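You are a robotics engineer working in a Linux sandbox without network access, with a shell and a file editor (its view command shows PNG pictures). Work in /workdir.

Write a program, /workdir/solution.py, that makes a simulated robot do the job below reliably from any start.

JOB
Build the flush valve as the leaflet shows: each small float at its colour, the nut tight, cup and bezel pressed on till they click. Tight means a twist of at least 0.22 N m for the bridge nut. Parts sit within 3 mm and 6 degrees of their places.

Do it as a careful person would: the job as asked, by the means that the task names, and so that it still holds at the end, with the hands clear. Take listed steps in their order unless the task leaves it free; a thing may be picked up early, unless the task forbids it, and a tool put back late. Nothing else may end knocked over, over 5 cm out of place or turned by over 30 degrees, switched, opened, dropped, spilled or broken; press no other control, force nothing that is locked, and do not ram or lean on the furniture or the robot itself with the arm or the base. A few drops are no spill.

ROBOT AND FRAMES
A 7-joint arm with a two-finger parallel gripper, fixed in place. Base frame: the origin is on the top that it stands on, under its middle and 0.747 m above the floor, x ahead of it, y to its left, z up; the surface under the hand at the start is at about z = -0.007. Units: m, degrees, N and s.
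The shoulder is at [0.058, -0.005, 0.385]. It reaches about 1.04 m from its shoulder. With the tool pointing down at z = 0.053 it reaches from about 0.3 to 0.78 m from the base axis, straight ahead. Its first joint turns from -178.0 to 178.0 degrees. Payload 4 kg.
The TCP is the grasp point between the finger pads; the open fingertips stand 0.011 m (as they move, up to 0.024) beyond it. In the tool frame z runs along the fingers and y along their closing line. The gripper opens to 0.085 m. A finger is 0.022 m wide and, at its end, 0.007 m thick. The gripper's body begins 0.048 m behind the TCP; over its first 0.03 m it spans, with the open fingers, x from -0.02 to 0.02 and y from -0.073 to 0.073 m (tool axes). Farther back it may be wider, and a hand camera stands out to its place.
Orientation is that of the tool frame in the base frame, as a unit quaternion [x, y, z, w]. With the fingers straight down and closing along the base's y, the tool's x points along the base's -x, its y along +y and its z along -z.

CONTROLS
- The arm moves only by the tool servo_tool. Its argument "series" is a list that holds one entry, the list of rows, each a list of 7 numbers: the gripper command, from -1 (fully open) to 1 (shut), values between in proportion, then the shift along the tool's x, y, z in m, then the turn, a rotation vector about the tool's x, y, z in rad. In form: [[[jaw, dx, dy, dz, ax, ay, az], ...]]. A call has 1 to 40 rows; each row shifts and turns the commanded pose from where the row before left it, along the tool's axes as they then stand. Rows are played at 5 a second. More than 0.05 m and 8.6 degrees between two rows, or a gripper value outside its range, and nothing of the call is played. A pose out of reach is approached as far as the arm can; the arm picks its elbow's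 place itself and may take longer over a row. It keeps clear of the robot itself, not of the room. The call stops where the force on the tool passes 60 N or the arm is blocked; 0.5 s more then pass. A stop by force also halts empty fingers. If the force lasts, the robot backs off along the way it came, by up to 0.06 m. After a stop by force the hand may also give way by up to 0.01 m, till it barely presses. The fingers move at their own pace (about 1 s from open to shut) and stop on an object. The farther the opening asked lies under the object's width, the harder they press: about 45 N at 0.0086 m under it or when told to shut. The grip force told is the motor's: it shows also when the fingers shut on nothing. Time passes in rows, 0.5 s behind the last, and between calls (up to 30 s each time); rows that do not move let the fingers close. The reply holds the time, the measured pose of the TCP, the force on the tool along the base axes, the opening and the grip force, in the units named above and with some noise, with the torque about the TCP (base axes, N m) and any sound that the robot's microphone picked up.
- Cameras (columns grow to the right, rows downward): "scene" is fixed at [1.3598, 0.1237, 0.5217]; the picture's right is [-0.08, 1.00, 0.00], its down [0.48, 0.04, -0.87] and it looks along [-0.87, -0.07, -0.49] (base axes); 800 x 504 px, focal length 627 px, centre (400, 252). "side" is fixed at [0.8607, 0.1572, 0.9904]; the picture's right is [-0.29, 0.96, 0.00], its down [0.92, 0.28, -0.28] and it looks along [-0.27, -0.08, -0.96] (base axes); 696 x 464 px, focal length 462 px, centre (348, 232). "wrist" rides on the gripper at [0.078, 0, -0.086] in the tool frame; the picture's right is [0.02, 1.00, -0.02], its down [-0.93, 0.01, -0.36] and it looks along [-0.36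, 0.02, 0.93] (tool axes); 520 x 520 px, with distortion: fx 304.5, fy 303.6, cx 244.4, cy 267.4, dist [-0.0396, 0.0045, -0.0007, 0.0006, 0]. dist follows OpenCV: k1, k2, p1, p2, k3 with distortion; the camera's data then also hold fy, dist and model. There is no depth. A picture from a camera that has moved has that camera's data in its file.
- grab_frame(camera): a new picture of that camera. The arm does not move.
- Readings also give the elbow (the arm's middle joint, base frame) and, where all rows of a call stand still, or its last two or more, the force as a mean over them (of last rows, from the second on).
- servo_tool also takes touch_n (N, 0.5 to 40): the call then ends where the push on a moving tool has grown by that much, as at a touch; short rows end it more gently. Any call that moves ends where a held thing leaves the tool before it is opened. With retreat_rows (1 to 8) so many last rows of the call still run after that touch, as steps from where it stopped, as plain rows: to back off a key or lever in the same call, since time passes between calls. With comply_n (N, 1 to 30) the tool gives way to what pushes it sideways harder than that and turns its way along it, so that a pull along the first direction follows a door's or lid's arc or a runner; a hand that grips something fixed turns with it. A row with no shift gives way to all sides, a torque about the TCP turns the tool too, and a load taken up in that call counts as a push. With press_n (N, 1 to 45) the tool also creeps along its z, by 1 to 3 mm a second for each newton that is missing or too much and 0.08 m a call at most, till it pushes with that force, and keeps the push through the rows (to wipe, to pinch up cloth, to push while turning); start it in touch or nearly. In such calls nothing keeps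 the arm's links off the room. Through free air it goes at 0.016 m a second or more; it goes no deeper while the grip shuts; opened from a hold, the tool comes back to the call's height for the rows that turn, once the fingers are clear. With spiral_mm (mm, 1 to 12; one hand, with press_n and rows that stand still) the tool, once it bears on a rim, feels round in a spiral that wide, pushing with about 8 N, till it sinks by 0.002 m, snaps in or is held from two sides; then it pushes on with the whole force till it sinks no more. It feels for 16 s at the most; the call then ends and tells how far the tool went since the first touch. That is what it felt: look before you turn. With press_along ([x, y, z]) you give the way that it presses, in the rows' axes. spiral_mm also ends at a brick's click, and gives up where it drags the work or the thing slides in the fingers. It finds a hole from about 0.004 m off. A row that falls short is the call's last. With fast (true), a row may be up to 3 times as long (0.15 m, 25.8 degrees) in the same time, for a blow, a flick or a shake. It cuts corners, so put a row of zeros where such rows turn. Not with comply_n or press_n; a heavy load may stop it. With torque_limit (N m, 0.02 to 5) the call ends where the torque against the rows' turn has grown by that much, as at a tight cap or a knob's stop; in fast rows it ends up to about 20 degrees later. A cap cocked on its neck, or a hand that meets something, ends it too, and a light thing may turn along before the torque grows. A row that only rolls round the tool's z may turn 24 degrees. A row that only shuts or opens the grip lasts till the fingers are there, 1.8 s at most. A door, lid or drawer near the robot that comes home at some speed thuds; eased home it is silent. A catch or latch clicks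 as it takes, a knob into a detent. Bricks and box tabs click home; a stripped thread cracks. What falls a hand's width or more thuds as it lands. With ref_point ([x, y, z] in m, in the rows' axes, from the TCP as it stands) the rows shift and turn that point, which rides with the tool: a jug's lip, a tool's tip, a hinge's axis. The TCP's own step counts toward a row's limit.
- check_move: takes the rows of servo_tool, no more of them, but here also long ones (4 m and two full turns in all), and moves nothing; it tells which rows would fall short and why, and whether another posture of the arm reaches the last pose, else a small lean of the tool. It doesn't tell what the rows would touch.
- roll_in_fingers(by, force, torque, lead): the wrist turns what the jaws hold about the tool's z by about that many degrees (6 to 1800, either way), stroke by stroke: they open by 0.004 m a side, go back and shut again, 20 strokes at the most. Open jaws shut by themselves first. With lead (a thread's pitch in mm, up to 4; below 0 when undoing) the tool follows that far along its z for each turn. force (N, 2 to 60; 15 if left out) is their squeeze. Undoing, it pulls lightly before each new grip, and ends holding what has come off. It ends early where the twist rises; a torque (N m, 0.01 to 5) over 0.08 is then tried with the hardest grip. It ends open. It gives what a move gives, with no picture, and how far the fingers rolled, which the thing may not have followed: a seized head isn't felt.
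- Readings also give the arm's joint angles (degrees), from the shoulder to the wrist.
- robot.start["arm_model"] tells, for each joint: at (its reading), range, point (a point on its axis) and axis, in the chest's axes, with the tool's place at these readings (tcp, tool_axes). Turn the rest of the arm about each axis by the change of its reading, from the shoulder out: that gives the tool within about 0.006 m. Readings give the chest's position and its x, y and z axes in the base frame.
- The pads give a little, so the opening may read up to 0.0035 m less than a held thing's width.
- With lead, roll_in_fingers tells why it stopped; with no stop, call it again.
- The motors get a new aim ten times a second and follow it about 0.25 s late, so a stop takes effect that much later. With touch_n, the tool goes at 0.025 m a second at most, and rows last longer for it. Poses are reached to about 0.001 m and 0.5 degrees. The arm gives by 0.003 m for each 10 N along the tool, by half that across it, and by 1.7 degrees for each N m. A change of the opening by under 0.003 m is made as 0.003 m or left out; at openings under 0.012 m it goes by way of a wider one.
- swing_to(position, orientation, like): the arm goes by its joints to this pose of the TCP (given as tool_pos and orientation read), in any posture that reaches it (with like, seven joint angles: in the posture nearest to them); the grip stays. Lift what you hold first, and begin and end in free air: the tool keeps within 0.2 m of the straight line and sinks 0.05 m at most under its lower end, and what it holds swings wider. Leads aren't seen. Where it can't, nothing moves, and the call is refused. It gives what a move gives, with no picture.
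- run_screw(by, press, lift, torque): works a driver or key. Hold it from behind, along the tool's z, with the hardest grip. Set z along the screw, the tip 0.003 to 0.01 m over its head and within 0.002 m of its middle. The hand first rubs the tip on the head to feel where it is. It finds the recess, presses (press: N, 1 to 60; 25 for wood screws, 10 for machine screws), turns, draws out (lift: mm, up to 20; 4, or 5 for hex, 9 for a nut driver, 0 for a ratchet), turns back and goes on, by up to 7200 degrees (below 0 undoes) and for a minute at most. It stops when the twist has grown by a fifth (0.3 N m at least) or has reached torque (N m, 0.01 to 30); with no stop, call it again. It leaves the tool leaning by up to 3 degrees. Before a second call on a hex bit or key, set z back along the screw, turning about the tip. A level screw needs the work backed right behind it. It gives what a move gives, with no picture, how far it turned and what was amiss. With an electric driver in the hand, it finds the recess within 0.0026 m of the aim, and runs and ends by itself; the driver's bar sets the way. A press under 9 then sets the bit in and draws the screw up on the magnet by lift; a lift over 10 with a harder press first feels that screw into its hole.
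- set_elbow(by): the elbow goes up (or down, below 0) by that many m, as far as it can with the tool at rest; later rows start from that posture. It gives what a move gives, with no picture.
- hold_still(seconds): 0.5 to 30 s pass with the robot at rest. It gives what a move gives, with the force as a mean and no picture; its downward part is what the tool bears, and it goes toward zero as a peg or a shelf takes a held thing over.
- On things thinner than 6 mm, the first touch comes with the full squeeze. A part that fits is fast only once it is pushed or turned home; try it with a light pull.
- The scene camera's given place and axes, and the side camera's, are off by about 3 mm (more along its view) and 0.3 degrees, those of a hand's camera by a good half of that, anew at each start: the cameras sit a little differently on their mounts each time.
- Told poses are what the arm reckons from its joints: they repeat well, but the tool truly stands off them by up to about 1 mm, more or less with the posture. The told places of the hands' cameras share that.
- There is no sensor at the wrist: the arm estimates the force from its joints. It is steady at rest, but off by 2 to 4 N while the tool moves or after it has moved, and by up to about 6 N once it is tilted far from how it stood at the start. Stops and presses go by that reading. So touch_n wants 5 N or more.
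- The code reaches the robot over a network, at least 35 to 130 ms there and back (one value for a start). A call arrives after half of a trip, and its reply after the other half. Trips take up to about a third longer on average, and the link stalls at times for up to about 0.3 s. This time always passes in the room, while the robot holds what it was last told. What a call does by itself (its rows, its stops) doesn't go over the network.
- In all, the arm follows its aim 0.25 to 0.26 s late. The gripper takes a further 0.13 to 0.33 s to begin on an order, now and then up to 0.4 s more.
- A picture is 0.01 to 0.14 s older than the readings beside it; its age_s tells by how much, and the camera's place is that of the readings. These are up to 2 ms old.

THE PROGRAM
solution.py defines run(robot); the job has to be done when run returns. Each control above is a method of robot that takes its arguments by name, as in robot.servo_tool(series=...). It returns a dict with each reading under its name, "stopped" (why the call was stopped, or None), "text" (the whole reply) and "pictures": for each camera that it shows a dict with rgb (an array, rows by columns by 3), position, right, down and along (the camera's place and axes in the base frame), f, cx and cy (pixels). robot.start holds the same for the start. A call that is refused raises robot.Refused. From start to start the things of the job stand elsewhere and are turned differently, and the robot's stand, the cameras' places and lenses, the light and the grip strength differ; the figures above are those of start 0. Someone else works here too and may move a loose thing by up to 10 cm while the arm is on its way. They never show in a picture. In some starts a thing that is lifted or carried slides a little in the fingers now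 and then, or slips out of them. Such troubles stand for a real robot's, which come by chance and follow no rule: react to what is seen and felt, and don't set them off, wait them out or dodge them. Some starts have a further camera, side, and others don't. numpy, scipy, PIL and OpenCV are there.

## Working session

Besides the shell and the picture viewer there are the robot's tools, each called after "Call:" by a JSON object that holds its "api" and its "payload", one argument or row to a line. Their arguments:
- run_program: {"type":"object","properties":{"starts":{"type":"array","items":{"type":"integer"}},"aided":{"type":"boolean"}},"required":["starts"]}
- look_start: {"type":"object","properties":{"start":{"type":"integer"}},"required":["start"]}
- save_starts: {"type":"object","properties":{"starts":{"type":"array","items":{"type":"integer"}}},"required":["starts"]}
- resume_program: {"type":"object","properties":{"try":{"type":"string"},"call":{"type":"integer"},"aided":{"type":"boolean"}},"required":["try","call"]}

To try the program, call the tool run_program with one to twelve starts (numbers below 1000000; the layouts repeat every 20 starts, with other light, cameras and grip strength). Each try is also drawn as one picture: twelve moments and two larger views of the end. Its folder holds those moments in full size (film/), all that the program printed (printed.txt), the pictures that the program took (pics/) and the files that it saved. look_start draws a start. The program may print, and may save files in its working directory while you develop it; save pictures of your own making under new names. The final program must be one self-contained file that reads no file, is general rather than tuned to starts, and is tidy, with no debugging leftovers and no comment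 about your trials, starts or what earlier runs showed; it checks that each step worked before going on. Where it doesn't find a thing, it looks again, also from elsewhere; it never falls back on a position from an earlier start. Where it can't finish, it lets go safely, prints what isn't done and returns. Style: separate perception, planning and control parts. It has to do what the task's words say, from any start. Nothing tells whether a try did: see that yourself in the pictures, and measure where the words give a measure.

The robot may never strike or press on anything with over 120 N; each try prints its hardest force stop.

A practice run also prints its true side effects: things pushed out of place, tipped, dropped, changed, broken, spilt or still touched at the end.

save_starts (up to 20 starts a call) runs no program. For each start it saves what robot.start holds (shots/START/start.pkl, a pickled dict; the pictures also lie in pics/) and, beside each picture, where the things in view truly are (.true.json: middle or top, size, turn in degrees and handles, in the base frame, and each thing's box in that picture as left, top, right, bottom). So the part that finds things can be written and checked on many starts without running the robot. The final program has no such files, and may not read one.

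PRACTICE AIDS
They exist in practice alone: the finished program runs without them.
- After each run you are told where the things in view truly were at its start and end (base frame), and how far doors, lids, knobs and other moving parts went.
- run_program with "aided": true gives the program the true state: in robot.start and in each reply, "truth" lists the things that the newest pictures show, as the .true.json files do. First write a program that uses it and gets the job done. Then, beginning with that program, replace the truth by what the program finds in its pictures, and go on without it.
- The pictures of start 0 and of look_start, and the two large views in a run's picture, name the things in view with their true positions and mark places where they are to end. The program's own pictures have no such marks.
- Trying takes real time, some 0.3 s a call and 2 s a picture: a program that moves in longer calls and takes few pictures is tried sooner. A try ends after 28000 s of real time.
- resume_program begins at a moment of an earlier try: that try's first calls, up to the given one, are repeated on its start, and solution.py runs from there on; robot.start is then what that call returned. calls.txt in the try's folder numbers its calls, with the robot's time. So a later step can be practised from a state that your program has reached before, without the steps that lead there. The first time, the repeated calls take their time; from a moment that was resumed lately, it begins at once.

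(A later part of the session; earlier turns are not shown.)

Call:
{"api": "run_program", "payload": {
  "starts": [200,206,208,310,311,312],
  "aided": true
}}

```text
start 200: the program ran to its end; ended at 910 s after 473 calls; force stops 0; side effects: none; picture: runs/045_start200/film.png
truly, at the start (base frame, m): flush valve body middle [0.599, 0.032, 0.074], turned -130.0 degrees; valve seal middle [0.857, -0.123, 0.003], turned 142.0 degrees; valve piston middle [0.277, 0.209, 0.009], turned -69.0 degrees; main float middle [0.789, -0.04, 0.016], turned 149.0 degrees; long float stop middle [0.426, 0.266, 0.019], turned 138.0 degrees; half flush float middle [0.659, -0.186, 0.01], turned -45.0 degrees; short float stop middle [0.721, -0.121, 0.006], turned 167.0 degrees; full flush float middle [0.736, -0.255, 0.01], turned 147.0 degrees; valve bridge middle [0.276, 0.108, 0.001], turned -37.0 degrees; ring button middle [0.413, 0.193, 0.009], turned 120.0 degrees; centre button middle [0.722, -0.16, 0.013], turned -21.0 degrees; bridge nut middle [0.358, 0.118, 0.003], turned -59.0 degrees; button cup middle [0.789, -0.177, 0.011], turned 69.0 degrees; button bezel middle [0.339, 0.291, 0.004], turned -25.0 degrees; flush valve leaflet middle [0.408, -0.29, 0.125], turned 145.0 degrees
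truly, at the end (base frame, m): flush valve body middle [0.599, 0.032, 0.074], turned -130.0 degrees; valve seal middle [0.6, 0.032, 0.03], turned 68.0 degrees; valve piston middle [0.6, 0.033, 0.049], turned -80.0 degrees; main float middle [0.599, 0.032, 0.081], turned -176.0 degrees; long float stop middle [0.63, 0.069, 0.046], turned 72.0 degrees; half flush float middle [0.631, 0.069, 0.082], turned 50.0 degrees; short float stop middle [0.569, -0.005, 0.033], turned -83.0 degrees; full flush float middle [0.568, -0.005, 0.056], turned -148.0 degrees; valve bridge middle [0.6, 0.032, 0.115], turned 50.0 degrees; ring button middle [0.599, 0.032, 0.172], turned 60.0 degrees; centre button middle [0.599, 0.032, 0.176], turned 24.0 degrees; bridge nut middle [0.599, 0.032, 0.126], turned 26.0 degrees; button cup middle [0.599, 0.032, 0.158], turned 59.0 degrees; button bezel middle [0.599, 0.032, 0.169], turned 40.0 degrees; flush valve leaflet middle [0.408, -0.29, 0.125], turned 145.0 degrees
The flush valve is built.

start 206: the program ran to its end; ended at 1012 s after 507 calls; force stops 0; side effects: none; picture: runs/045_start206/film.png
truly, at the start (base frame, m): flush valve body middle [0.503, -0.335, 0.075], turned -131.0 degrees; valve seal middle [0.601, -0.649, 0.001], turned 89.0 degrees; valve piston middle [0.576, -0.557, 0.007], turned 116.0 degrees; main float middle [0.435, -0.003, 0.014], turned -55.0 degrees; long float stop middle [0.58, -0.124, 0.017], turned 130.0 degrees; half flush float middle [0.4, -0.529, 0.008], turned -102.0 degrees; short float stop middle [0.503, -0.519, 0.004], turned -46.0 degrees; full flush float middle [0.398, -0.632, 0.008], turned 168.0 degrees; valve bridge middle [0.36, -0.05, -0.001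], turned 78.0 degrees; ring button middle [0.526, -0.108, 0.007], turned 51.0 degrees; centre button middle [0.5, -0.574, 0.011], turned 49.0 degrees; bridge nut middle [0.424, -0.106, 0.001], turned -44.0 degrees; button cup middle [0.482, -0.646, 0.009], turned -87.0 degrees; button bezel middle [0.537, -0.011, 0.002], turned -32.0 degrees; button tray middle [0.476, -0.05, -0.004], turned 83.0 degrees; float tray middle [0.507, -0.599, -0.004], turned 89.0 degrees
truly, at the end (base frame, m): flush valve body middle [0.504, -0.335, 0.075], turned -131.0 degrees; valve seal middle [0.503, -0.336, 0.029], turned 75.0 degrees; valve piston middle [0.503, -0.336, 0.049], turned 60.0 degrees; main float middle [0.504, -0.335, 0.082], turned 57.0 degrees; long float stop middle [0.537, -0.296, 0.046], turned 59.0 degrees; half flush float middle [0.536, -0.297, 0.083], turned -175.0 degrees; short float stop middle [0.47, -0.374, 0.033], turned 78.0 degrees; full flush float middle [0.471, -0.374, 0.057], turned -128.0 degrees; valve bridge middle [0.503, -0.335, 0.118], turned -131.0 degrees; ring button middle [0.503, -0.336, 0.178], turned -10.0 degrees; centre button middle [0.503, -0.336, 0.182], turned 88.0 degrees; bridge nut middle [0.504, -0.335, 0.13], turned -88.0 degrees; button cup middle [0.504, -0.335, 0.164], turned -22.0 degrees; button bezel middle [0.504, -0.335, 0.174], turned -87.0 degrees; flush valve leaflet middle [0.153, -0.363, 0.123], turned 95.0 degrees
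bridge nut: the valve is no longer where it was #304; trying again
ring button: it is no longer where it was #387; trying again
The flush valve is built.

start 208: the program ran to its end; ended at 1039 s after 517 calls; force stops 0; side effects: none; picture: runs/045_start208/film.png
truly, at the start (base frame, m): flush valve body middle [0.488, -0.003, 0.075], turned -145.0 degrees; valve seal middle [0.76, -0.152, 0.001], turned 124.0 degrees; valve piston middle [0.718, -0.06, 0.007], turned -127.0 degrees; main float middle [0.262, 0.259, 0.014], turned 61.0 degrees; long float stop middle [0.406, 0.306, 0.017], turned 40.0 degrees; half flush float middle [0.554, -0.195, 0.008], turned -9.0 degrees; short float stop middle [0.64, -0.098, 0.004], turned 3.0 degrees; full flush float middle [0.621, -0.245, 0.008], turned 136.0 degrees; valve bridge middle [0.293, 0.154, -0.001], turned -34.0 degrees; ring button middle [0.404, 0.261, 0.007], turned -1.0 degrees; centre button middle [0.639, -0.15, 0.011], turned -151.0 degrees; bridge nut middle [0.359, 0.2, 0.001], turned 114.0 degrees; button cup middle [0.66, -0.195, 0.009], turned 4.0 degrees; button bezel middle [0.351, 0.321, 0.002], turned -44.0 degrees; float tray middle [0.658, -0.16, -0.004], turned 124.0 degrees; flush valve leaflet middle [0.32, -0.251, 0.123], turned 138.0 degrees
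truly, at the end (base frame, m): flush valve body middle [0.488, -0.003, 0.075], turned -145.0 degrees; valve seal middle [0.487, -0.003, 0.029], turned 68.0 degrees; valve piston middle [0.489, -0.003, 0.049], turned 173.0 degrees; main float middle [0.488, -0.004, 0.082], turned 160.0 degrees; long float stop middle [0.529, 0.026, 0.046], turned 108.0 degrees; half flush float middle [0.529, 0.026, 0.083], turned -4.0 degrees; short float stop middle [0.446, -0.033, 0.033], turned 110.0 degrees; full flush float middle [0.446, -0.032, 0.057], turned -54.0 degrees; valve bridge middle [0.487, -0.003, 0.118], turned 35.0 degrees; ring button middle [0.488, -0.002, 0.178], turned -149.0 degrees; centre button middle [0.488, -0.002, 0.182], turned 160.0 degrees; bridge nut middle [0.488, -0.003, 0.13], turned 10.0 degrees; button cup middle [0.488, -0.003, 0.164], turned 9.0 degrees; button bezel middle [0.488, -0.003, 0.175], turned 163.0 degrees; float tray middle [0.658, -0.16, -0.004], turned 124.0 degrees; flush valve leaflet middle [0.32, -0.251, 0.123], turned 138.0 degrees
PUSH 65
SWING 109
LETGO long float stop 178
HEARD thud 178
long float stop: it is not on its post #190; trying again
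The flush valve is built.

start 310: the program ran to its end; ended at 957 s after 475 calls; force stops 0; side effects: none; picture: runs/045_start310/film.png
truly, at the start (base frame, m): flush valve body middle [0.454, 0.333, 0.086], turned -139.0 degrees; valve seal middle [0.47, 0.028, 0.01], turned 88.0 degrees; valve piston middle [0.464, 0.113, 0.017], turned -130.0 degrees; main float middle [0.378, 0.047, 0.024], turned 134.0 degrees; long float stop middle [0.483, 0.578, 0.027], turned -19.0 degrees; half flush float middle [0.291, 0.131, 0.018], turned -22.0 degrees; short float stop middle [0.388, 0.16, 0.014], turned -45.0 degrees; full flush float middle [0.317, 0.048, 0.018], turned 40.0 degrees; valve bridge middle [0.291, 0.619, 0.008], turned 97.0 degrees; ring button middle [0.429, 0.531, 0.017], turned -33.0 degrees; centre button middle [0.353, 0.09, 0.021], turned -179.0 degrees; bridge nut middle [0.374, 0.523, 0.011], turned 84.0 degrees; button cup middle [0.355, 0.627, 0.019], turned -137.0 degrees; button bezel middle [0.466, 0.685, 0.011], turned -65.0 degrees; float tray middle [0.386, 0.083, 0.005], turned 88.0 degrees; yellow t-shirt middle [0.253, -0.153, 0.031], its own corners (two of the hem, then the upper outer ends) [[0.243, -0.075, 0.001], [0.257, -0.146, 0.0], [0.158, -0.209, 0.0], [0.326, -0.094, 0.0]], the middle of its top edge [0.236, -0.238, 0.004], 20% lying open
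truly, at the end (base frame, m): flush valve body middle [0.454, 0.333, 0.086], turned -139.0 degrees; valve seal middle [0.454, 0.333, 0.039], turned 11.0 degrees; valve piston middle [0.455, 0.333, 0.059], turned -163.0 degrees; main float middle [0.454, 0.333, 0.093], turned -140.0 degrees; long float stop middle [0.493, 0.367, 0.056], turned -28.0 degrees; half flush float middle [0.493, 0.366, 0.094], turned -97.0 degrees; short float stop middle [0.415, 0.299, 0.042], turned -94.0 degrees; full flush float middle [0.415, 0.299, 0.067], turned -24.0 degrees; valve bridge middle [0.454, 0.334, 0.13], turned 41.0 degrees; ring button middle [0.454, 0.334, 0.19], turned -43.0 degrees; centre button middle [0.455, 0.333, 0.194], turned -128.0 degrees; bridge nut middle [0.454, 0.333, 0.142], turned -109.0 degrees; button cup middle [0.454, 0.333, 0.176], turned 158.0 degrees; button bezel middle [0.454, 0.333, 0.187], turned -143.0 degrees
The flush valve is built.

start 311: the program ran to its end; ended at 990 s after 504 calls; force stops 0; side effects: none; picture: runs/045_start311/film.png
truly, at the start (base frame, m): flush valve body middle [0.628, 0.019, 0.076], turned 115.0 degrees; valve seal middle [0.85, -0.186, 0.005], turned 131.0 degrees; valve piston middle [0.794, -0.095, 0.012], turned 91.0 degrees; main float middle [0.402, 0.139, 0.018], turned -28.0 degrees; long float stop middle [0.703, -0.198, 0.021], turned 162.0 degrees; half flush float middle [0.724, -0.283, 0.013], turned 39.0 degrees; short float stop middle [0.705, -0.153, 0.009], turned 62.0 degrees; full flush float middle [0.642, -0.217, 0.013], turned 155.0 degrees; valve bridge middle [0.342, 0.091, 0.003], turned -42.0 degrees; ring button middle [0.499, 0.139, 0.012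], turned -2.0 degrees; centre button middle [0.533, 0.202, 0.016], turned 59.0 degrees; bridge nut middle [0.442, 0.063, 0.006], turned 128.0 degrees; button cup middle [0.776, -0.23, 0.014], turned 111.0 degrees; button bezel middle [0.48, 0.209, 0.006], turned 121.0 degrees; button tray middle [0.43, 0.138, 0.001], turned 131.0 degrees; flush valve leaflet middle [0.386, -0.244, 0.128], turned 135.0 degrees
truly, at the end (base frame, m): flush valve body middle [0.628, 0.019, 0.076], turned 115.0 degrees; valve seal middle [0.628, 0.018, 0.032], turned 95.0 degrees; valve piston middle [0.628, 0.019, 0.051], turned 38.0 degrees; main float middle [0.628, 0.02, 0.083], turned 177.0 degrees; long float stop middle [0.648, -0.026, 0.048], turned -99.0 degrees; half flush float middle [0.649, -0.025, 0.084], turned 127.0 degrees; short float stop middle [0.607, 0.063, 0.036], turned 71.0 degrees; full flush float middle [0.607, 0.062, 0.059], turned 167.0 degrees; valve bridge middle [0.628, 0.019, 0.117], turned -66.0 degrees; ring button middle [0.628, 0.019, 0.174], turned -50.0 degrees; centre button middle [0.627, 0.019, 0.178], turned 91.0 degrees; bridge nut middle [0.628, 0.019, 0.128], turned -104.0 degrees; button cup middle [0.628, 0.019, 0.16], turned 107.0 degrees; button bezel middle [0.628, 0.019, 0.171], turned 70.0 degrees; flush valve leaflet middle [0.386, -0.244, 0.128], turned 135.0 degrees
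ring button: it is no longer where it was #381; trying again
ring button: there is no room for the hand #386; trying again
The flush valve is built.

start 312: the program ran to its end; ended at 902 s after 474 calls; force stops 0; side effects: none; picture: runs/045_start312/film.png
truly, at the start (base frame, m): flush valve body middle [0.562, -0.006, 0.076], turned 42.0 degrees; valve seal middle [0.85, -0.116, 0.007], turned 140.0 degrees; valve piston middle [0.779, -0.045, 0.013], turned 148.0 degrees; main float middle [0.361, 0.224, 0.02], turned 93.0 degrees; long float stop middle [0.453, 0.232, 0.023], turned -56.0 degrees; half flush float middle [0.727, -0.244, 0.014], turned 50.0 degrees; short float stop middle [0.723, -0.116, 0.011], turned 27.0 degrees; full flush float middle [0.681, -0.163, 0.014], turned 131.0 degrees; valve bridge middle [0.304, 0.18, 0.006], turned -51.0 degrees; ring button middle [0.426, 0.19, 0.013], turned -54.0 degrees; centre button middle [0.721, -0.146, 0.017], turned -33.0 degrees; bridge nut middle [0.393, 0.131, 0.008], turned -109.0 degrees; button cup middle [0.789, -0.165, 0.015], turned -125.0 degrees; button bezel middle [0.405, 0.29, 0.008], turned 144.0 degrees; button tray middle [0.382, 0.208, 0.003], turned 122.0 degrees
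truly, at the end (base frame, m): flush valve body middle [0.562, -0.006, 0.076], turned 42.0 degrees; valve seal middle [0.562, -0.006, 0.034], turned 71.0 degrees; valve piston middle [0.561, -0.007, 0.052], turned -176.0 degrees; main float middle [0.561, -0.006, 0.083], turned 27.0 degrees; long float stop middle [0.526, -0.038, 0.049], turned -90.0 degrees; half flush float middle [0.526, -0.037, 0.084], turned 58.0 degrees; short float stop middle [0.596, 0.025, 0.037], turned 7.0 degrees; full flush float middle [0.596, 0.025, 0.059], turned 180.0 degrees; valve bridge middle [0.562, -0.005, 0.116], turned 42.0 degrees; ring button middle [0.562, -0.006, 0.171], turned -67.0 degrees; centre button middle [0.562, -0.005, 0.175], turned 39.0 degrees; bridge nut middle [0.562, -0.006, 0.127], turned -84.0 degrees; button cup middle [0.562, -0.006, 0.158], turned -67.0 degrees; button bezel middle [0.562, -0.006, 0.168], turned 63.0 degrees; flush valve leaflet middle [0.351, -0.167, 0.13], turned 139.0 degrees
The flush valve is built.
```

```bash
cd /workdir; cat > m1s.sh <<'E'
for w in plate table; do echo "$w: total $(grep -c " $w " $1) NONE $(grep " $w " $1 | grep -c NONE) DRAG $(grep " $w " $1 | grep -c DRAG) cost>10 $(grep " $w " $1 | grep -cE 'cost [0-9]{2}')"; done
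E
sh m1s.sh m1.txt; grep NONE m1.txt | sed -E "s/\('0[0-9]+_start//; s/[',)]//g" | sort -k3,5 | cut -c1-70
```

```text
plate: total 97 NONE 24 DRAG 0 cost>10 15
table: total 203 NONE 48 DRAG 1 cost>10 25
114 61 button bezel lean 180 [-75. -93.] table NONE 0s
289 67 button bezel lean 180 [-93.  92.] table NONE 0s
41 67 button bezel lean 180 [21. 90.] table NONE 0s
96 69 button bezel lean 180 [-90.  88.] table NONE 0s
101 63 button cup lean 180 [104. -52.] table NONE 0s
130 68 button cup lean 90 [-108.    1.] table NONE 1s
138 67 button cup lean 90 [13. 83.] table NONE 1s
144 63 button cup lean 180 [-74. -83.] table NONE 1s
160 57 button cup lean 90 [-32.  27.] plate NONE 1s
20 70 button cup lean 90 [-88.  92.] table NONE 0s
247 63 button cup lean 180 [-109.  -23.] table NONE 1s
261 65 button cup lean 90 [56. 51.] plate NONE 1s
276 67 button cup lean 180 [-12.  86.] table NONE 0s
39 79 button cup lean 90 [17. 55.] plate NONE 0s
70 67 button cup lean 90 [-39.  88.] table NONE 1s
77 57 button cup lean 180 [-28.  55.] plate NONE 1s
120 63 centre button lean 90 [ 10. -24.] plate NONE 1s
137 65 centre button lean 90 [ 15. -29.] plate NONE 1s
169 70 centre button lean 0 [-9. 40.] plate NONE 1s
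187 66 centre button lean 0 [  1. -37.] plate NONE 1s
267 66 centre button lean 90 [ 70. -91.] table NONE 1s
37 61 centre button lean 90 [-95.  39.] table NONE 1s
80 70 centre button lean 90 [-102.   18.] table NONE 1s
84 67 centre button lean 90 [-60.  45.] plate NONE 1s
125 65 full flush float lean 90 [63. 71.] table NONE 1s
155 61 full flush float lean 0 [-30.  27.] plate NONE 1s
157 57 full flush float lean 0 [-23. -58.] table NONE 1s
162 66 full flush float lean 0 [32. 60.] table NONE 1s
185 63 full flush float lean 0 [-31. -22.] plate NONE 1s
206 66 full flush float lean 90 [109. -34.] table NONE 1s
23 57 full flush float lean 90 [-82. -73.] table NONE 1s
236 66 full flush float lean 90 [92. 45.] table NONE 1s
72 79 full flush float lean 90 [-59. -73.] table NONE 1s
87 67 full flush float lean 90 [-72.  -4.] plate NONE 1s
95 65 full flush float lean 90 [-60. -23.] plate NONE 1s
113 63 half flush float lean 0 [-78.  21.] table NONE 1s
128 68 half flush float lean 90 [-92.  16.] table NONE 1s
146 70 half flush float lean 90 [-92. -81.] table NONE 1s
16 66 half flush float lean 90 [-89. -29.] table NONE 1s
220 69 half flush float lean 90 [87. 79.] table NONE 1s
231 62 half flush float lean 90 [ 29. -69.] table NONE 1s
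254 63 half flush float lean 0 [ 55. -61.] table NONE 1s
32 70 half flush float lean 0 [-27. -34.] plate NONE 1s
153 68 long float stop lean 90 [-86.  68.] table NONE 1s
225 70 long float stop lean 90 [110. -51.] table NONE 1s
256 65 long float stop lean 90 [109.  -6.] table NONE 1s
74 62 long float stop lean 90 [-109.   47.] table NONE 1s
232 67 ring button lean 90 [ 11. -44.] plate NONE 1s
244 79 ring button lean 0 [-35.  29.] plate NONE 0s
298 65 ring button lean 90 [-10.  82.] table NONE 1s
76 66 ring button lean 90 [40. 42.] plate NONE 1s
145 66 short float stop lean 90 [ 81. -55.] table NONE 1s
174 64 short float stop lean 90 [ 93. -17.] table NONE 1s
177 68 short float stop lean 0 [ 71. -63.] table NONE 1s
191 61 short float stop lean 90 [-88. -19.] table NONE 1s
210 63 short float stop lean 90 [-107.   13.] table NONE 1s
274 66 short float stop lean 90 [-8. 69.] table NONE 1s
282 69 short float stop lean 90 [49. 40.] plate NONE 1s
66 79 short float stop lean 90 [-94.  24.] table NONE 1s
31 66 valve bridge lean 0 [-47. -38.] plate NONE 1s
166 79 valve piston lean 90 [ 45. -51.] plate NONE 1s
223 64 valve piston lean 180 [ 39. -36.] plate NONE 1s
263 70 valve piston lean 90 [-93.  17.] table NONE 1s
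281 66 valve piston lean 90 [-31.  35.] plate NONE 1s
287 79 valve piston lean 180 [-109.   40.] table NONE 0s
64 66 valve piston lean 180 [ 79. -79.] table NONE 0s
158 65 valve seal lean 180 [54. 92.] table NONE 0s
165 67 valve seal lean 0 [-85.  92.] table NONE 0s
212 57 valve seal lean 180 [-58.  47.] plate NONE 1s
296 61 valve seal lean 180 [-73.  43.] plate NONE 0s
42 61 valve seal lean 180 [-89.  90.] table NONE 0s
5 68 valve seal lean 180 [-20. -86.] table NONE 1s
```

```bash
cd /workdir && ls && wc -l src/* && cat b.sh && cat src/36_grasps*
```

```text
b.sh
c1.py
c2.py
c3.py
c4.py
c5.py
c6.py
cache
cand_044.py
d1.py
d2.py
d3.py
d4.py
d5.py
data.py
dbg.py
dv.py
e1.py
e2.py
e3.py
e4.py
e5.py
e6.py
ed.py
g1.py
g2.py
g3.py
g4.py
g5.py
g6.py
g7.py
h0.py
h1.py
h2.py
hl.py
hook_36.py.txt
hv.py
k1.py
k10.py
k2.py
k3.py
k4.py
k5.py
k6.py
k7.py
k8.py
k9.py
l1.py
l2.py
l3.py
lg.sh
lint.py
log.txt
m1.py
m1.txt
m1s.sh
mont.py
mp.py
new
p1.py
p2.py
pics
pp.py
pv.py
py.sh
r1.py
r2.py
rs.py
runs
shots
sm.sh
solution.py
src
src_bak_039
start0
tl.py
truthplace.py
v
xbez.py
xdrop.py
xflip.py
xhold.py
xhook.py
xlib.py
xn.py
xt.py
z1.py
    57 src/00_head.py
   166 src/10_shapes.py
    91 src/11_kit.py
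    36 src/12_hand.py
    59 src/14_place.py
    75 src/20_camera.py
    95 src/22_fit.py
    56 src/24_mount.py
    61 src/25_topview.py
   263 src/26_find.py
    55 src/28_hold.py
    99 src/30_kinematics.py
   148 src/32_space.py
    17 src/34_views.py
   241 src/36_grasps.py
    75 src/40_arm.py
   146 src/42_pilot.py
   154 src/44_scout.py
   259 src/46_fitter.py
  2153 total
#!/bin/bash
cd /workdir; cat src/*.py "$@" > solution.py; python3 -m pyflakes solution.py 2>/dev/null; python3 -c "exec(open('solution.py').read())"; wc -l solution.py


TILTS = np.radians([-30, -20, -10, 0, 10, 20, 30, 38, 45])
STEEP_TILTS = np.radians([-55, -50, -45, -35, 50, 55, 60, 65, 70])
PICK_GAP, RELEASE_GAP, HOVER = 6 * MM, 4 * MM, 0.08


def jaw_opening(part, grasp, gap=0.0):
    """The opening that leaves a gap beside a part. Taken from its underside, a part is held at its widest."""
    width = 2 * grasp.radius if grasp.axis[2] > 0 else part.width * MM * grasp.scale
    return min(width + 2 * gap, FULL_OPENING)


def upright_tilt(grasp):
    """The tilt of the hand at which what it holds is upright."""
    return np.arctan2(grasp.axis[0], -grasp.axis[2])


def working_hand(part, grasp, gap):
    """The room that the hand takes up between holding the part and standing open around it."""
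    return np.unique(np.vstack([hand_balls(jaw_opening(part, grasp, each)) for each in (0, gap)]), axis=0)


def holding(part, scale, tilt, lean=0.0):
    """The part in the tool frame when a hand with that tilt to its axis takes it from where it rests at that lean.

    On a lying part the pads must not stand out beyond its side, which rests on the ground. A soft part
    is taken near the pads' corners, so that it bulges evenly round them.
    """
    rot, side = tool_frame(0, tilt), np.copysign(PAD_HALF_WIDTH, tilt)
    solid = Solid(part.shape, np.zeros(3), scale=scale)
    offset = PAD_HALF_WIDTH * (np.cos(tilt) - abs(np.sin(tilt))) ** (3 if part.is_soft else 1)
    height = part.grip_height * MM * scale
    if lean > 135 * DEG:
        solid, height = solid.upside_down(), 2.5 * MM
    elif lean > 45 * DEG:
        offset = max(offset, 2 * PAD_HALF_WIDTH * np.cos(tilt) - part.width * MM * scale / 2 + 2.5 * MM, 0)
        height = min(height, solid.height - 9 * MM - offset * abs(np.tan(tilt)))
    corner = rot @ (-side, 0, tip_reach(jaw_opening(part, solid.seen_from(np.zeros(3), rot))))
    return solid.moved(corner + (np.sign(side) * offset, 0, -height)).seen_from(np.zeros(3), rot)


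def tool_pose(grasp, solid):
    """The tool's pose that puts what it holds at the solid's place."""
    rot = solid.rot @ grasp.rot.T
    return solid.pos - rot @ grasp.pos, rot


def spun(part, solid, flips=False):
    """The solid turned in the ways that leave it looking the same."""
    ends = [solid] + [solid.upside_down()] * (flips and part.fits_either_way_up)
    return [end.moved(spin=end.axis * angle) for end in ends for angle in (HEADINGS if part.is_round else (0, np.pi))]


def nearest_tool_pose(part, grasp, solid, rot):
    """Of the tool poses that put a held part at the solid's place, the one turned least from `rot`."""
    now = grasp.carried_by(np.zeros(3), rot)
    solid = max(spun(part, solid, flips=True), key=lambda each: (each.rot * now.rot).sum())
    if part.is_round:
        solid = solid.moved(spin=solid.axis * (turn_vector(now.rot @ solid.rot.T) @ solid.axis))
    return tool_pose(grasp, solid)


def sighting_spots(above, rot):
    """Two places behind a place over the valve, from which the camera sees the valve past the fingers."""
    back, aside = unit(np.cross(rot[:, 1], UP)), unit(rot[:, 1] * FLAT)
    return [above + 0.05 * back + side * 0.04 * aside for side in (-1, 1)]


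def plan_placings(space, part, grasp):
    """Ways to put a held part on its post, best first.

    Each path has two places to sight the post from, the place over it and the lowest that the hand can reach.
    A hand that leans far back has none, since its camera would not see the valve's body.
    """
    place, reaches = space.place, []
    if not -25 * DEG < upright_tilt(grasp) < 90 * DEG:
        return []
    balls, obstacles = working_hand(part, grasp, RELEASE_GAP), place.obstacles(part, 2 * MM)
    # Squeezed out of round, a soft part rubs on the tube, so it is let go just below the shoulder.
    end = SHOULDER_TOP - 8 if part.is_soft else part.seat + part.run
    lifts = np.linspace(1, 0, 24) ** 1.5 * (part.entry - end + 5) * MM * place.scale
    engaged = lifts <= (lifts[0] - 13 * MM if part.fastening == "loose" else 0)
    for seat in spun(part, place.seat(part, end)):
        pos, rot = tool_pose(grasp, seat)
        room = np.minimum.accumulate(space.room(pos + lifts[:, None] * UP, rot, balls, obstacles))
        lowest = min((balls_at(balls, pos, rot)[:, 2] - balls[:, 3]).min(), seat.pos[2])
        for least in (0.0, 3 * MM):
            if (engaged & (room > least)).any():
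                slide, over = lifts[room > least].min(), pos + lifts[0] * UP
                sights = sighting_spots(pos + UP * (place.valve_top() + 0.02 - lowest), rot)
                reaches.append(Reach(np.array([*sights, over, pos + slide * UP]), rot, (slide / 0.035) ** 2, grasp))
    return space.rank(reaches, balls, obstacles)


def plan_wiggle(pos, rot, middle):
    """Tool poses a little under the given one that swing to and fro about the upright line through `middle`."""
    turns = turns_about(UP, 16 * DEG * np.sin(np.linspace(0, 2 * np.pi, 33)))
    return middle - 1.5 * MM * UP + turns @ (pos - middle), turns @ rot


def from_above(pos):
    return pos + np.linspace(HOVER, 0, 5)[:, None] * UP


def grasp_choices(part, solid):
    """Ways to hold a part, each with its cost, cheapest first: at any tilt, also higher up or off its middle."""
    stands, shifts = solid.lean < 45 * DEG, [(0, 0, 0)]
    if not part.is_round:
        shifts += [(along, 0, 0) for along in (-20, 20, -40, 40)]
    elif stands and part.grip_height < 10 and part.shape.height > 18 * MM:
        shifts += [(0, 0, 11 - part.grip_height)]
    choices = []
    for tilt in TILTS if stands else STEEP_TILTS:
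        grasp = holding(part, solid.scale, tilt, solid.lean)
        for shift in shifts:
            cost = stands * abs(tilt - part.best_tilt) / (15 * DEG) + abs(shift[0]) / 20 + shift[2] / 3
            choices.append((cost, grasp.moved(-grasp.rot @ shift * MM)))
    return sorted(choices, key=lambda choice: choice[0])


def pick_obstacles(place, part):
    solid = place.loose[part]
    by_valve = place.body.distance(solid.middle[None])[0] < solid.radius + 0.02
    return place.obstacles(part, MM if by_valve else 8 * MM)


def plan_picks(space, part, failed):
    """Ways to take a loose part that let the hand put it on its post, or else stand it up, best first.

    Hand orientations like those that have failed before come last.
    """
    solid, options = space.place.loose[part], []
    fallen = solid.lean > 45 * DEG
    for cost, grasp in grasp_choices(part, solid):
        if options and cost > options[0].cost:
            break
        picks, poses = [], [tool_pose(grasp, each) for each in spun(part, solid, flips=fallen)]
        for gap, pinch in ((PICK_GAP, 0), (2 * MM, 2)):
            reaches = []
            for pos, rot in poses:
                slant, failures = abs(rot[2, 1]), sum((rot * bad).sum() > 2.8 for bad in failed)
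                reaches.append(Reach(from_above(pos), rot, cost + pinch + 10 * slant + 3 * failures, grasp, gap))
            picks += space.rank(reaches, working_hand(part, grasp, gap), pick_obstacles(space.place, part))
        if picks:
            onward = [reach.cost for reach in plan_placings(space, part, grasp)]
            if not onward:
                onward = [reach.cost + 10 for reach in plan_set_downs(space, part, grasp, solid.middle)]
            options += [replace(pick, cost=pick.cost + onward[0]) for pick in picks if onward]
            options.sort(key=lambda option: option.cost)
    return options


def pick_is_clear(space, part, reach):
    balls = working_hand(part, reach.grasp, reach.gap)
    return space.room(reach.path, reach.rot, balls, pick_obstacles(space.place, part)).min() > -1.5 * MM


def plan_drags(space, part):
    """Ways to draw a hemmed-in part into the open, with a corner of the shut fingertips in its bore."""
    solid, obstacles = space.place.loose[part], space.place.obstacles(part)
    if solid.lean > 10 * DEG or part.post != "tube" or part is CENTRE_BUTTON or space.place.is_on_valve(solid):
        return []
    rim, shifts = solid.to_base(solid.shape.outline(UP)[0]), grid(0.02, 0.005)
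    shift = shifts[clearances(rim + shifts[:, None], 0.0, obstacles).argmax()]
    reaches = []
    for heading in HEADINGS:
        for tilt in (35 * DEG, -30 * DEG):
            rot = tool_frame(heading, tilt)
            corner = rot @ (-np.copysign(PAD_HALF_WIDTH, tilt), 0, tip_reach(0))
            pos = solid.top - 3.5 * MM * UP - corner - 1.5 * MM * unit(rot[:, 2] * FLAT)
            reaches.append(Reach(np.array([pos + HOVER * UP, pos, pos + shift]), rot))
    return space.rank(reaches, hand_balls(0), obstacles)


def fingertip_gap(part, scale):
    """The opening that sets both fingertips on a fitted part's top, clear of whatever stands out of it."""
    gaps = {CUP: 38.2, RING_BUTTON: 23, CENTRE_BUTTON: 2, BEZEL: 44.6}
    return gaps.get(part, 31 if part.post == "tube" else 10) * MM * scale


def plan_pushes(space, part, solid):
    """The fingers' opening, and ways to come down on a part that has caught on its post."""
    place, reaches, opening = space.place, [], fingertip_gap(part, space.place.scale)
    for heading, tilt in product(HEADINGS, np.array([0, 20, 38]) * DEG):
        rot = tool_frame(heading, tilt)
        tip = rot @ (-PAD_HALF_WIDTH * np.sign(tilt), 0, tip_reach(opening))
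        pos = place.seat(part).pos * FLAT + UP * solid.highest - tip
        reaches.append(Reach(np.linspace(pos * FLAT + UP * (place.valve_top() + 0.05), pos, 6), rot, 3 * tilt))
    return opening, space.rank(reaches, hand_balls(opening), place.obstacles(part, 0.0))


def plan_fastenings(space, part):
    """The fingers' opening, and ways to come down along a fitted part's axis: round the nut, or onto a rim."""
    place, rest = space.place, space.place.seat(part, part.seat + part.run)
    if part.fastening == "screwed":
        grasp = holding(part, place.scale, 0.0)
        opening, (pos, _) = jaw_opening(part, grasp, RELEASE_GAP), tool_pose(grasp, rest)
    else:
        opening = fingertip_gap(part, place.scale)
        pos = rest.top + tip_reach(opening) * UP
    above = rest.pos * FLAT + UP * (place.valve_top() + 0.05)
    reaches = [Reach(np.array([above, *sighting_spots(above, rot), pos]), rot) for rot in map(tool_frame, HEADINGS)]
    return opening, space.rank(reaches, hand_balls(opening), place.fixtures)


def resting_tilts(grasp):
    """Tilts of the hand at which a held part comes to stand, or else to lie, when it is let go; each with its lean."""
    upright, tipping = upright_tilt(grasp), np.arctan2(grasp.radius, grasp.height / 2)
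    tilts = [(upright, 0.0)] + [(tilt, abs(wrap(tilt - upright))) for tilt in STEEP_TILTS if abs(upright) > 50 * DEG]
    tilts = [(tilt, lean) for tilt, lean in tilts if lean < tipping]
    if tipping < 66 * DEG:
        tilts += [(wrap(upright + side * np.pi / 2), np.pi / 2) for side in (-1, 1)]
    return [(tilt, lean) for tilt, lean in tilts if abs(tilt) < 75 * DEG]


def free_spots(place, part, near):
    """Spots on the trays or near a point that have room for a part; the near, roomy and easily reached ones first."""
    spots = np.vstack([near + grid(0.06, 0.03)] + [tray.to_base(grid(0.12, 0.03)) for tray in place.trays])
    spots[:, 2] = [place.ground(spot) for spot in spots]
    away, radius = np.linalg.norm((spots - near) * FLAT, axis=1), part.shape.radius * place.scale
    room = AMPLE_ROOM + clearances(spots[:, None] + 5 * MM * UP, radius + AMPLE_ROOM, place.obstacles(part))
    costs = away / 0.12 + np.abs(np.linalg.norm(spots * FLAT, axis=1) - Space.EASY_RADIUS) / 0.06 - room / 0.01
    return [spots[k] for k in np.argsort(costs) if room[k] > 0 and (spots[k, 2] > place.table_z or away[k] < 0.09)]


def plan_set_downs(space, part, grasp, near):
    """Ways to set a held part down on a free spot, as nearly upright as the hand can."""
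    spots, tilts = free_spots(space.place, part, near), resting_tilts(grasp)
    balls = np.r_[working_hand(part, grasp, PICK_GAP), hand_balls(0, grasp)]
    for chosen in (spots[:8], spots[8:32]):
        reaches = []
        for (rank, spot), (tilt, lean), heading in product(enumerate(chosen), tilts, HEADINGS[::2]):
            rot = tool_frame(heading, tilt)
            solid = grasp.carried_by(np.zeros(3), rot)
            pos = spot - solid.middle + UP * (solid.highest - solid.middle[2] + MM)
            reaches.append(Reach(from_above(pos), rot, rank / 4 + lean / (5 * DEG)))
        reaches = space.rank(reaches, balls, space.place.obstacles(part))
        if reaches:
            break
    return reaches
```

```bash
cd /workdir && cat src/46_fitter*
```

```text
class Fitter:
    """Takes the parts and fits them to the valve."""

    ATTEMPTS = 10
    # Where a part is tried next (mm off its aim) each time that it meets an edge instead of going on.
    PROBES = [(0, 0, 0)] * 2 + [(radius * np.cos(angle), radius * np.sin(angle), 0)
                                for radius in (0.8, 1.5) for angle in np.array([0, 180, 60, 240, 120, 300]) * DEG]

    def __init__(self, pilot, scout):
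        self.pilot, self.scout, self.arm, self.place, self.space = pilot, scout, pilot.arm, pilot.place, pilot.space
        self.taken_from, self.failed_grasps = None, []

    def fit(self, part):
        """Fits one part. After a mishap it goes on from whatever state that left the part in."""
        self.failed_grasps, self.arm.clicked = [], False
        for attempt in range(1, self.ATTEMPTS + 1):
            try:
                solid = self.scout.inspect(part, []) if part in self.place.fitted else self.bring(part)
                if not is_seated(solid, self.place.seat(part), part.run):
                    self.push_down(part, solid)
                if part.fastening != "loose":
                    self.fasten(part)
                return
            except StepFailed as failure:
                if attempt == self.ATTEMPTS:
                    raise
                print(f"{part.name}: {failure}; trying again")

    def bring(self, part):
        """Takes the part to its post, and returns it as it sits there."""
        if self.pilot.hold is None:
            if part not in self.place.loose and not self.scout.search(part):
                self.place.fitted.append(part)
                return self.scout.inspect(part, [])
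            if part is BEZEL:
                self.scout.study_buttons()
            self.pick(part)
        self.put(part)
        return self.withdraw(part)

    def pick(self, part):
        pilot, place, arm = self.pilot, self.place, self.arm
        reach = self.go_over(part)
        arm.grip(jaw_opening(part, reach.grasp, reach.gap))
        solid, pictures = place.loose[part], []
        low = reach.path[-1] + UP * (solid.highest + 0.03 - reach.path[-1][2])
        for spot, distance in ((None, 0.14), (low, 0.09)):
            if spot is not None:
                pilot.move(spot)
            pictures.append(self.scout.look_round(solid.middle, distance))
            if part not in place.loose or level_distance(place.loose[part].middle, solid.middle) > 5 * MM:
                raise StepFailed("it is no longer where it was")
            if not pick_is_clear(self.space, part, reach):
                raise StepFailed("something is in the way of the fingers")
        solid, _ = refine(place.loose[part], pictures, place.valve())
        pos, rot = nearest_tool_pose(part, reach.grasp, solid, reach.rot)
        (pilot.settle if reach.gap < PICK_GAP else pilot.move)(pos * FLAT + low * UP, rot)
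        self.failed_grasps.append(rot)
        if not pilot.feel(pos, 4 * MM, 9):
            pilot.rise_to(low[2])
            raise StepFailed("the fingers met something")
        self.close_on(part, reach.grasp.carried_by(pos, rot), reach.grasp)
        self.failed_grasps.pop()
        if not place.is_on_valve(solid):
            self.taken_from = solid.middle
        pilot.rise_to(max(pos[2] + HOVER, place.valve_top() + 0.05 if place.is_on_valve(solid) else 0), 0.015)
        pilot.look()

    def go_over(self, part):
        """Takes the hand over a loose part. One that there is no way to is forgotten, to be looked for afresh."""
        try:
            picks = plan_picks(self.space, part, self.failed_grasps)
            if not picks:
                self.drag_clear(part)
                picks = plan_picks(self.space, part, self.failed_grasps)
            return self.pilot.travel(picks)
        except NoWay:
            self.place.last_seen[part] = self.place.loose.pop(part).middle
            raise

    def drag_clear(self, part):
        pilot, solid = self.pilot, self.place.loose[part]
        above, hooked, end = pilot.travel(plan_drags(self.space, part)).path
        self.arm.grip(0)
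        if pilot.feel(hooked, 5 * MM) and pilot.feel(end, 2 * MM):
            self.place.loose[part] = solid.moved(end - hooked)
        pilot.rise_to(above[2])

    def close_on(self, part, solid, grasp):
        pilot, arm, width = self.pilot, self.arm, jaw_opening(part, grasp)
        arm.grip(width - (3 if part.is_soft else 9) * MM)
        picture = pilot.look()
        solid = find_in_grip(part, solid, picture)
        if not -5.5 * MM < arm.opening - width < 3 * MM or solid is None:
            arm.grip(jaw_opening(part, grasp, PICK_GAP))
            pilot.rise_to(arm.pos[2] + HOVER)
            raise StepFailed("the fingers did not close on it")
        pilot.hold = Hold(part, solid, picture)
        del self.place.loose[part]

    def put(self, part):
        pilot, place, arm = self.pilot, self.place, self.arm
        try:
            reach, pictures = pilot.travel(plan_placings(self.space, part, pilot.hold.solid)), []
        except NoWay:
            self.set_down()
            raise StepFailed("it has to be taken another way") from None
        for spot in reach.path[:2]:
            pilot.move(spot)
            pictures.append(self.scout.expect_body(pilot.look()))
            pilot.hold.trim(pictures[-1])
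        with suppress(PartLost):
            if not self.insert(part, pictures, reach.grasp.carried_by(reach.path[-1], reach.rot).pos[2]):
                pilot.rise_to(reach.path[0][2])
                self.set_down()
                raise StepFailed("it would not go on")
        pilot.hold = None
        place.fitted.append(part)
        arm.grip(jaw_opening(part, reach.grasp, RELEASE_GAP))

    def withdraw(self, part):
        """Takes the empty hand up off the valve, and returns the part as it sits there."""
        pilot, pictures = self.pilot, []
        pilot.rise_to(self.place.valve_top() + 0.05, 0.015)
        self.arm.grip(FULL_OPENING)
        for spot in sighting_spots(self.arm.aim_pos, self.arm.aim_rot):
            pilot.move(spot)
            pictures.append(pilot.look())
        return self.scout.inspect(part, pictures)

    def aim(self, part, pictures):
        """The part's seat, by the pictures of the valve and of the part that is to guide it."""
        place = self.place
        body, _ = measure_body(place, pictures)
        place.move_body(body)
        seat = place.with_body(body).seat(part)
        return seat.moved(measure_fitted(GUIDES[part], pictures, place.with_body(body))) if part in GUIDES else seat

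    def insert(self, part, pictures, lowest):
        """Lowers the held part along its post until its underside is at `lowest`. Returns whether it went on."""
        pilot, place, arm = self.pilot, self.place, self.arm
        edge = entry = place.seat(part, part.entry).pos[2]
        bears = lowest < place.seat(part, part.seat + part.run + 0.5).pos[2]

        def tool_at(seat, z, offset=0):
            return nearest_tool_pose(part, pilot.hold.solid, seat.moved(offset + UP * (z - seat.pos[2])), arm.aim_rot)

        pos, rot = tool_at(self.aim(part, pictures), edge + 5 * MM)
        pilot.move(pos * FLAT + arm.aim_pos * UP, rot)
        if not pilot.feel(pos, 4 * MM):
            return False
        axis = pilot.hold.solid.axis
        for count, probe in enumerate(self.PROBES):
            seat = self.aim(part, pictures + [pilot.look()])
            if pilot.hold.solid.axis @ axis < np.cos(10 * DEG):
                break
            on_post = edge < entry - 3 * MM
            pilot.settle(*tool_at(seat, edge + 1.5 * MM, np.array(probe) * MM), sway=0 if on_post else 4 * MM)
            foot = arm.aim_pos - UP * pilot.hold.solid.carried_by(arm.aim_pos, arm.aim_rot).pos[2]
            home = foot + UP * (lowest - 3 * MM * bears)
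            if pilot.feel(foot + UP * (edge - 3 * MM), 0.8 * MM, 6):
                pilot.feel(home, 3 * MM)
            if part in CLOSE_FITS and pilot.held().pos[2] > entry - 4 * MM and pilot.wiggle():
                pilot.feel(home, MM)
            edge = pilot.held().pos[2]
            slides_home = part.fastening == "loose" and edge < entry - 12 * MM and count > 3
            if edge < lowest + 3 * MM or slides_home:
                return True
            pilot.rise_to(arm.pos[2] + 3 * MM)
        return False

    def approach(self, opening, reaches):
        """Brings the empty hand over the valve, and returns the place that it is to go down to."""
        reach = self.pilot.travel(reaches)
        self.scout.expect_body(self.pilot.look())
        self.arm.grip(opening)
        return reach.path[-1]

    def push_down(self, part, solid):
        """Frees a part that has caught on its post, so that it slides home."""
        pos = self.approach(*plan_pushes(self.space, part, solid))
        self.pilot.feel(pos - 15 * MM * UP, 2 * MM, 12)
        if not is_seated(self.withdraw(part), self.place.seat(part), part.run):
            raise StepFailed("it is stuck on its post")

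    def fasten(self, part):
        """Screws or presses a part home."""
        pos = self.approach(*plan_fastenings(self.space, part))
        try:
            (self.tighten if part.fastening == "screwed" else self.press)(pos)
        finally:
            solid = self.withdraw(part)
        if not is_seated(solid, self.place.seat(part), 0):
            raise StepFailed("it is still above its seat")

    def tighten(self, pos):
        """Takes the fingers down round the nut, runs it down its thread and tightens it.

        The valve stands loose, so only short turns are made with a twist that might take it along.
        """
        if not self.pilot.feel(pos, 3 * MM):
            raise StepFailed("the fingers met something")
        for degrees, torque in ((720, 0.7 * TIGHT_TORQUE), (12, 1.25 * TIGHT_TORQUE)):
            if not any(self.twist(degrees, torque) for _ in range(3)):
                raise StepFailed("it did not get tight")
        self.twist(6, 1.7 * TIGHT_TORQUE)

    def twist(self, degrees, torque):
        """Turns the nut on. Returns whether the twist reached the torque."""
        stop = self.arm.call("roll_in_fingers", by=degrees, force=20, torque=torque, lead=NUT_PITCH)["stopped"]
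        if stop and "twist" not in stop:
            raise StepFailed(f"the turning was stopped ({stop})")
        return "torque asked for" in (stop or "")

    def press(self, pos):
        """Presses on the part's rim with both fingertips, harder and harder, until it clicks."""
        arm = self.arm
        self.pilot.feel(pos - 6 * MM * UP, 2 * MM)
        for force in (15, 25, 35, 45):
            arm.play([[0] * 6] * 10, press_n=force)
            if arm.clicked:
                return
        for _ in range(4):
            if not arm.clicked and arm.force[2] < 52:
                arm.play([[0, 0, 0.7 * MM, 0, 0, 0], [0] * 6])
        if not arm.clicked:
            raise StepFailed("it did not click")

    def set_down(self):
        """Stands the held part on a free spot."""
        pilot, part, grasp = self.pilot, self.pilot.hold.part, self.pilot.hold.solid
        reach = pilot.travel(plan_set_downs(self.space, part, grasp, self.taken_from))
        pilot.move(reach.path[-2])
        pilot.feel(reach.path[-1] - 3 * MM * UP, 2 * MM)
        self.place.last_seen[part], pilot.hold = pilot.held().middle, None
        self.arm.grip(jaw_opening(part, grasp, PICK_GAP))
        pilot.rise_to(reach.path[0][2], 0.015)


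def run(robot):
    pilot = Pilot(robot)
    scout = Scout(pilot)
    fitter = Fitter(pilot, scout)
    to_do = list(PARTS)
    try:
        scout.survey()
        while to_do:
            fitter.fit(to_do[0])
            to_do.pop(0)
        print("The flush valve is built.")
    except (StepFailed, robot.Refused) as failure:
        print(f"Stopped: {failure}. Not done: {', '.join(part.name for part in to_do)}.")
    with suppress(StepFailed, robot.Refused):
        if pilot.hold:
            fitter.set_down()
    with suppress(StepFailed, robot.Refused):
        pilot.go_clear()
```

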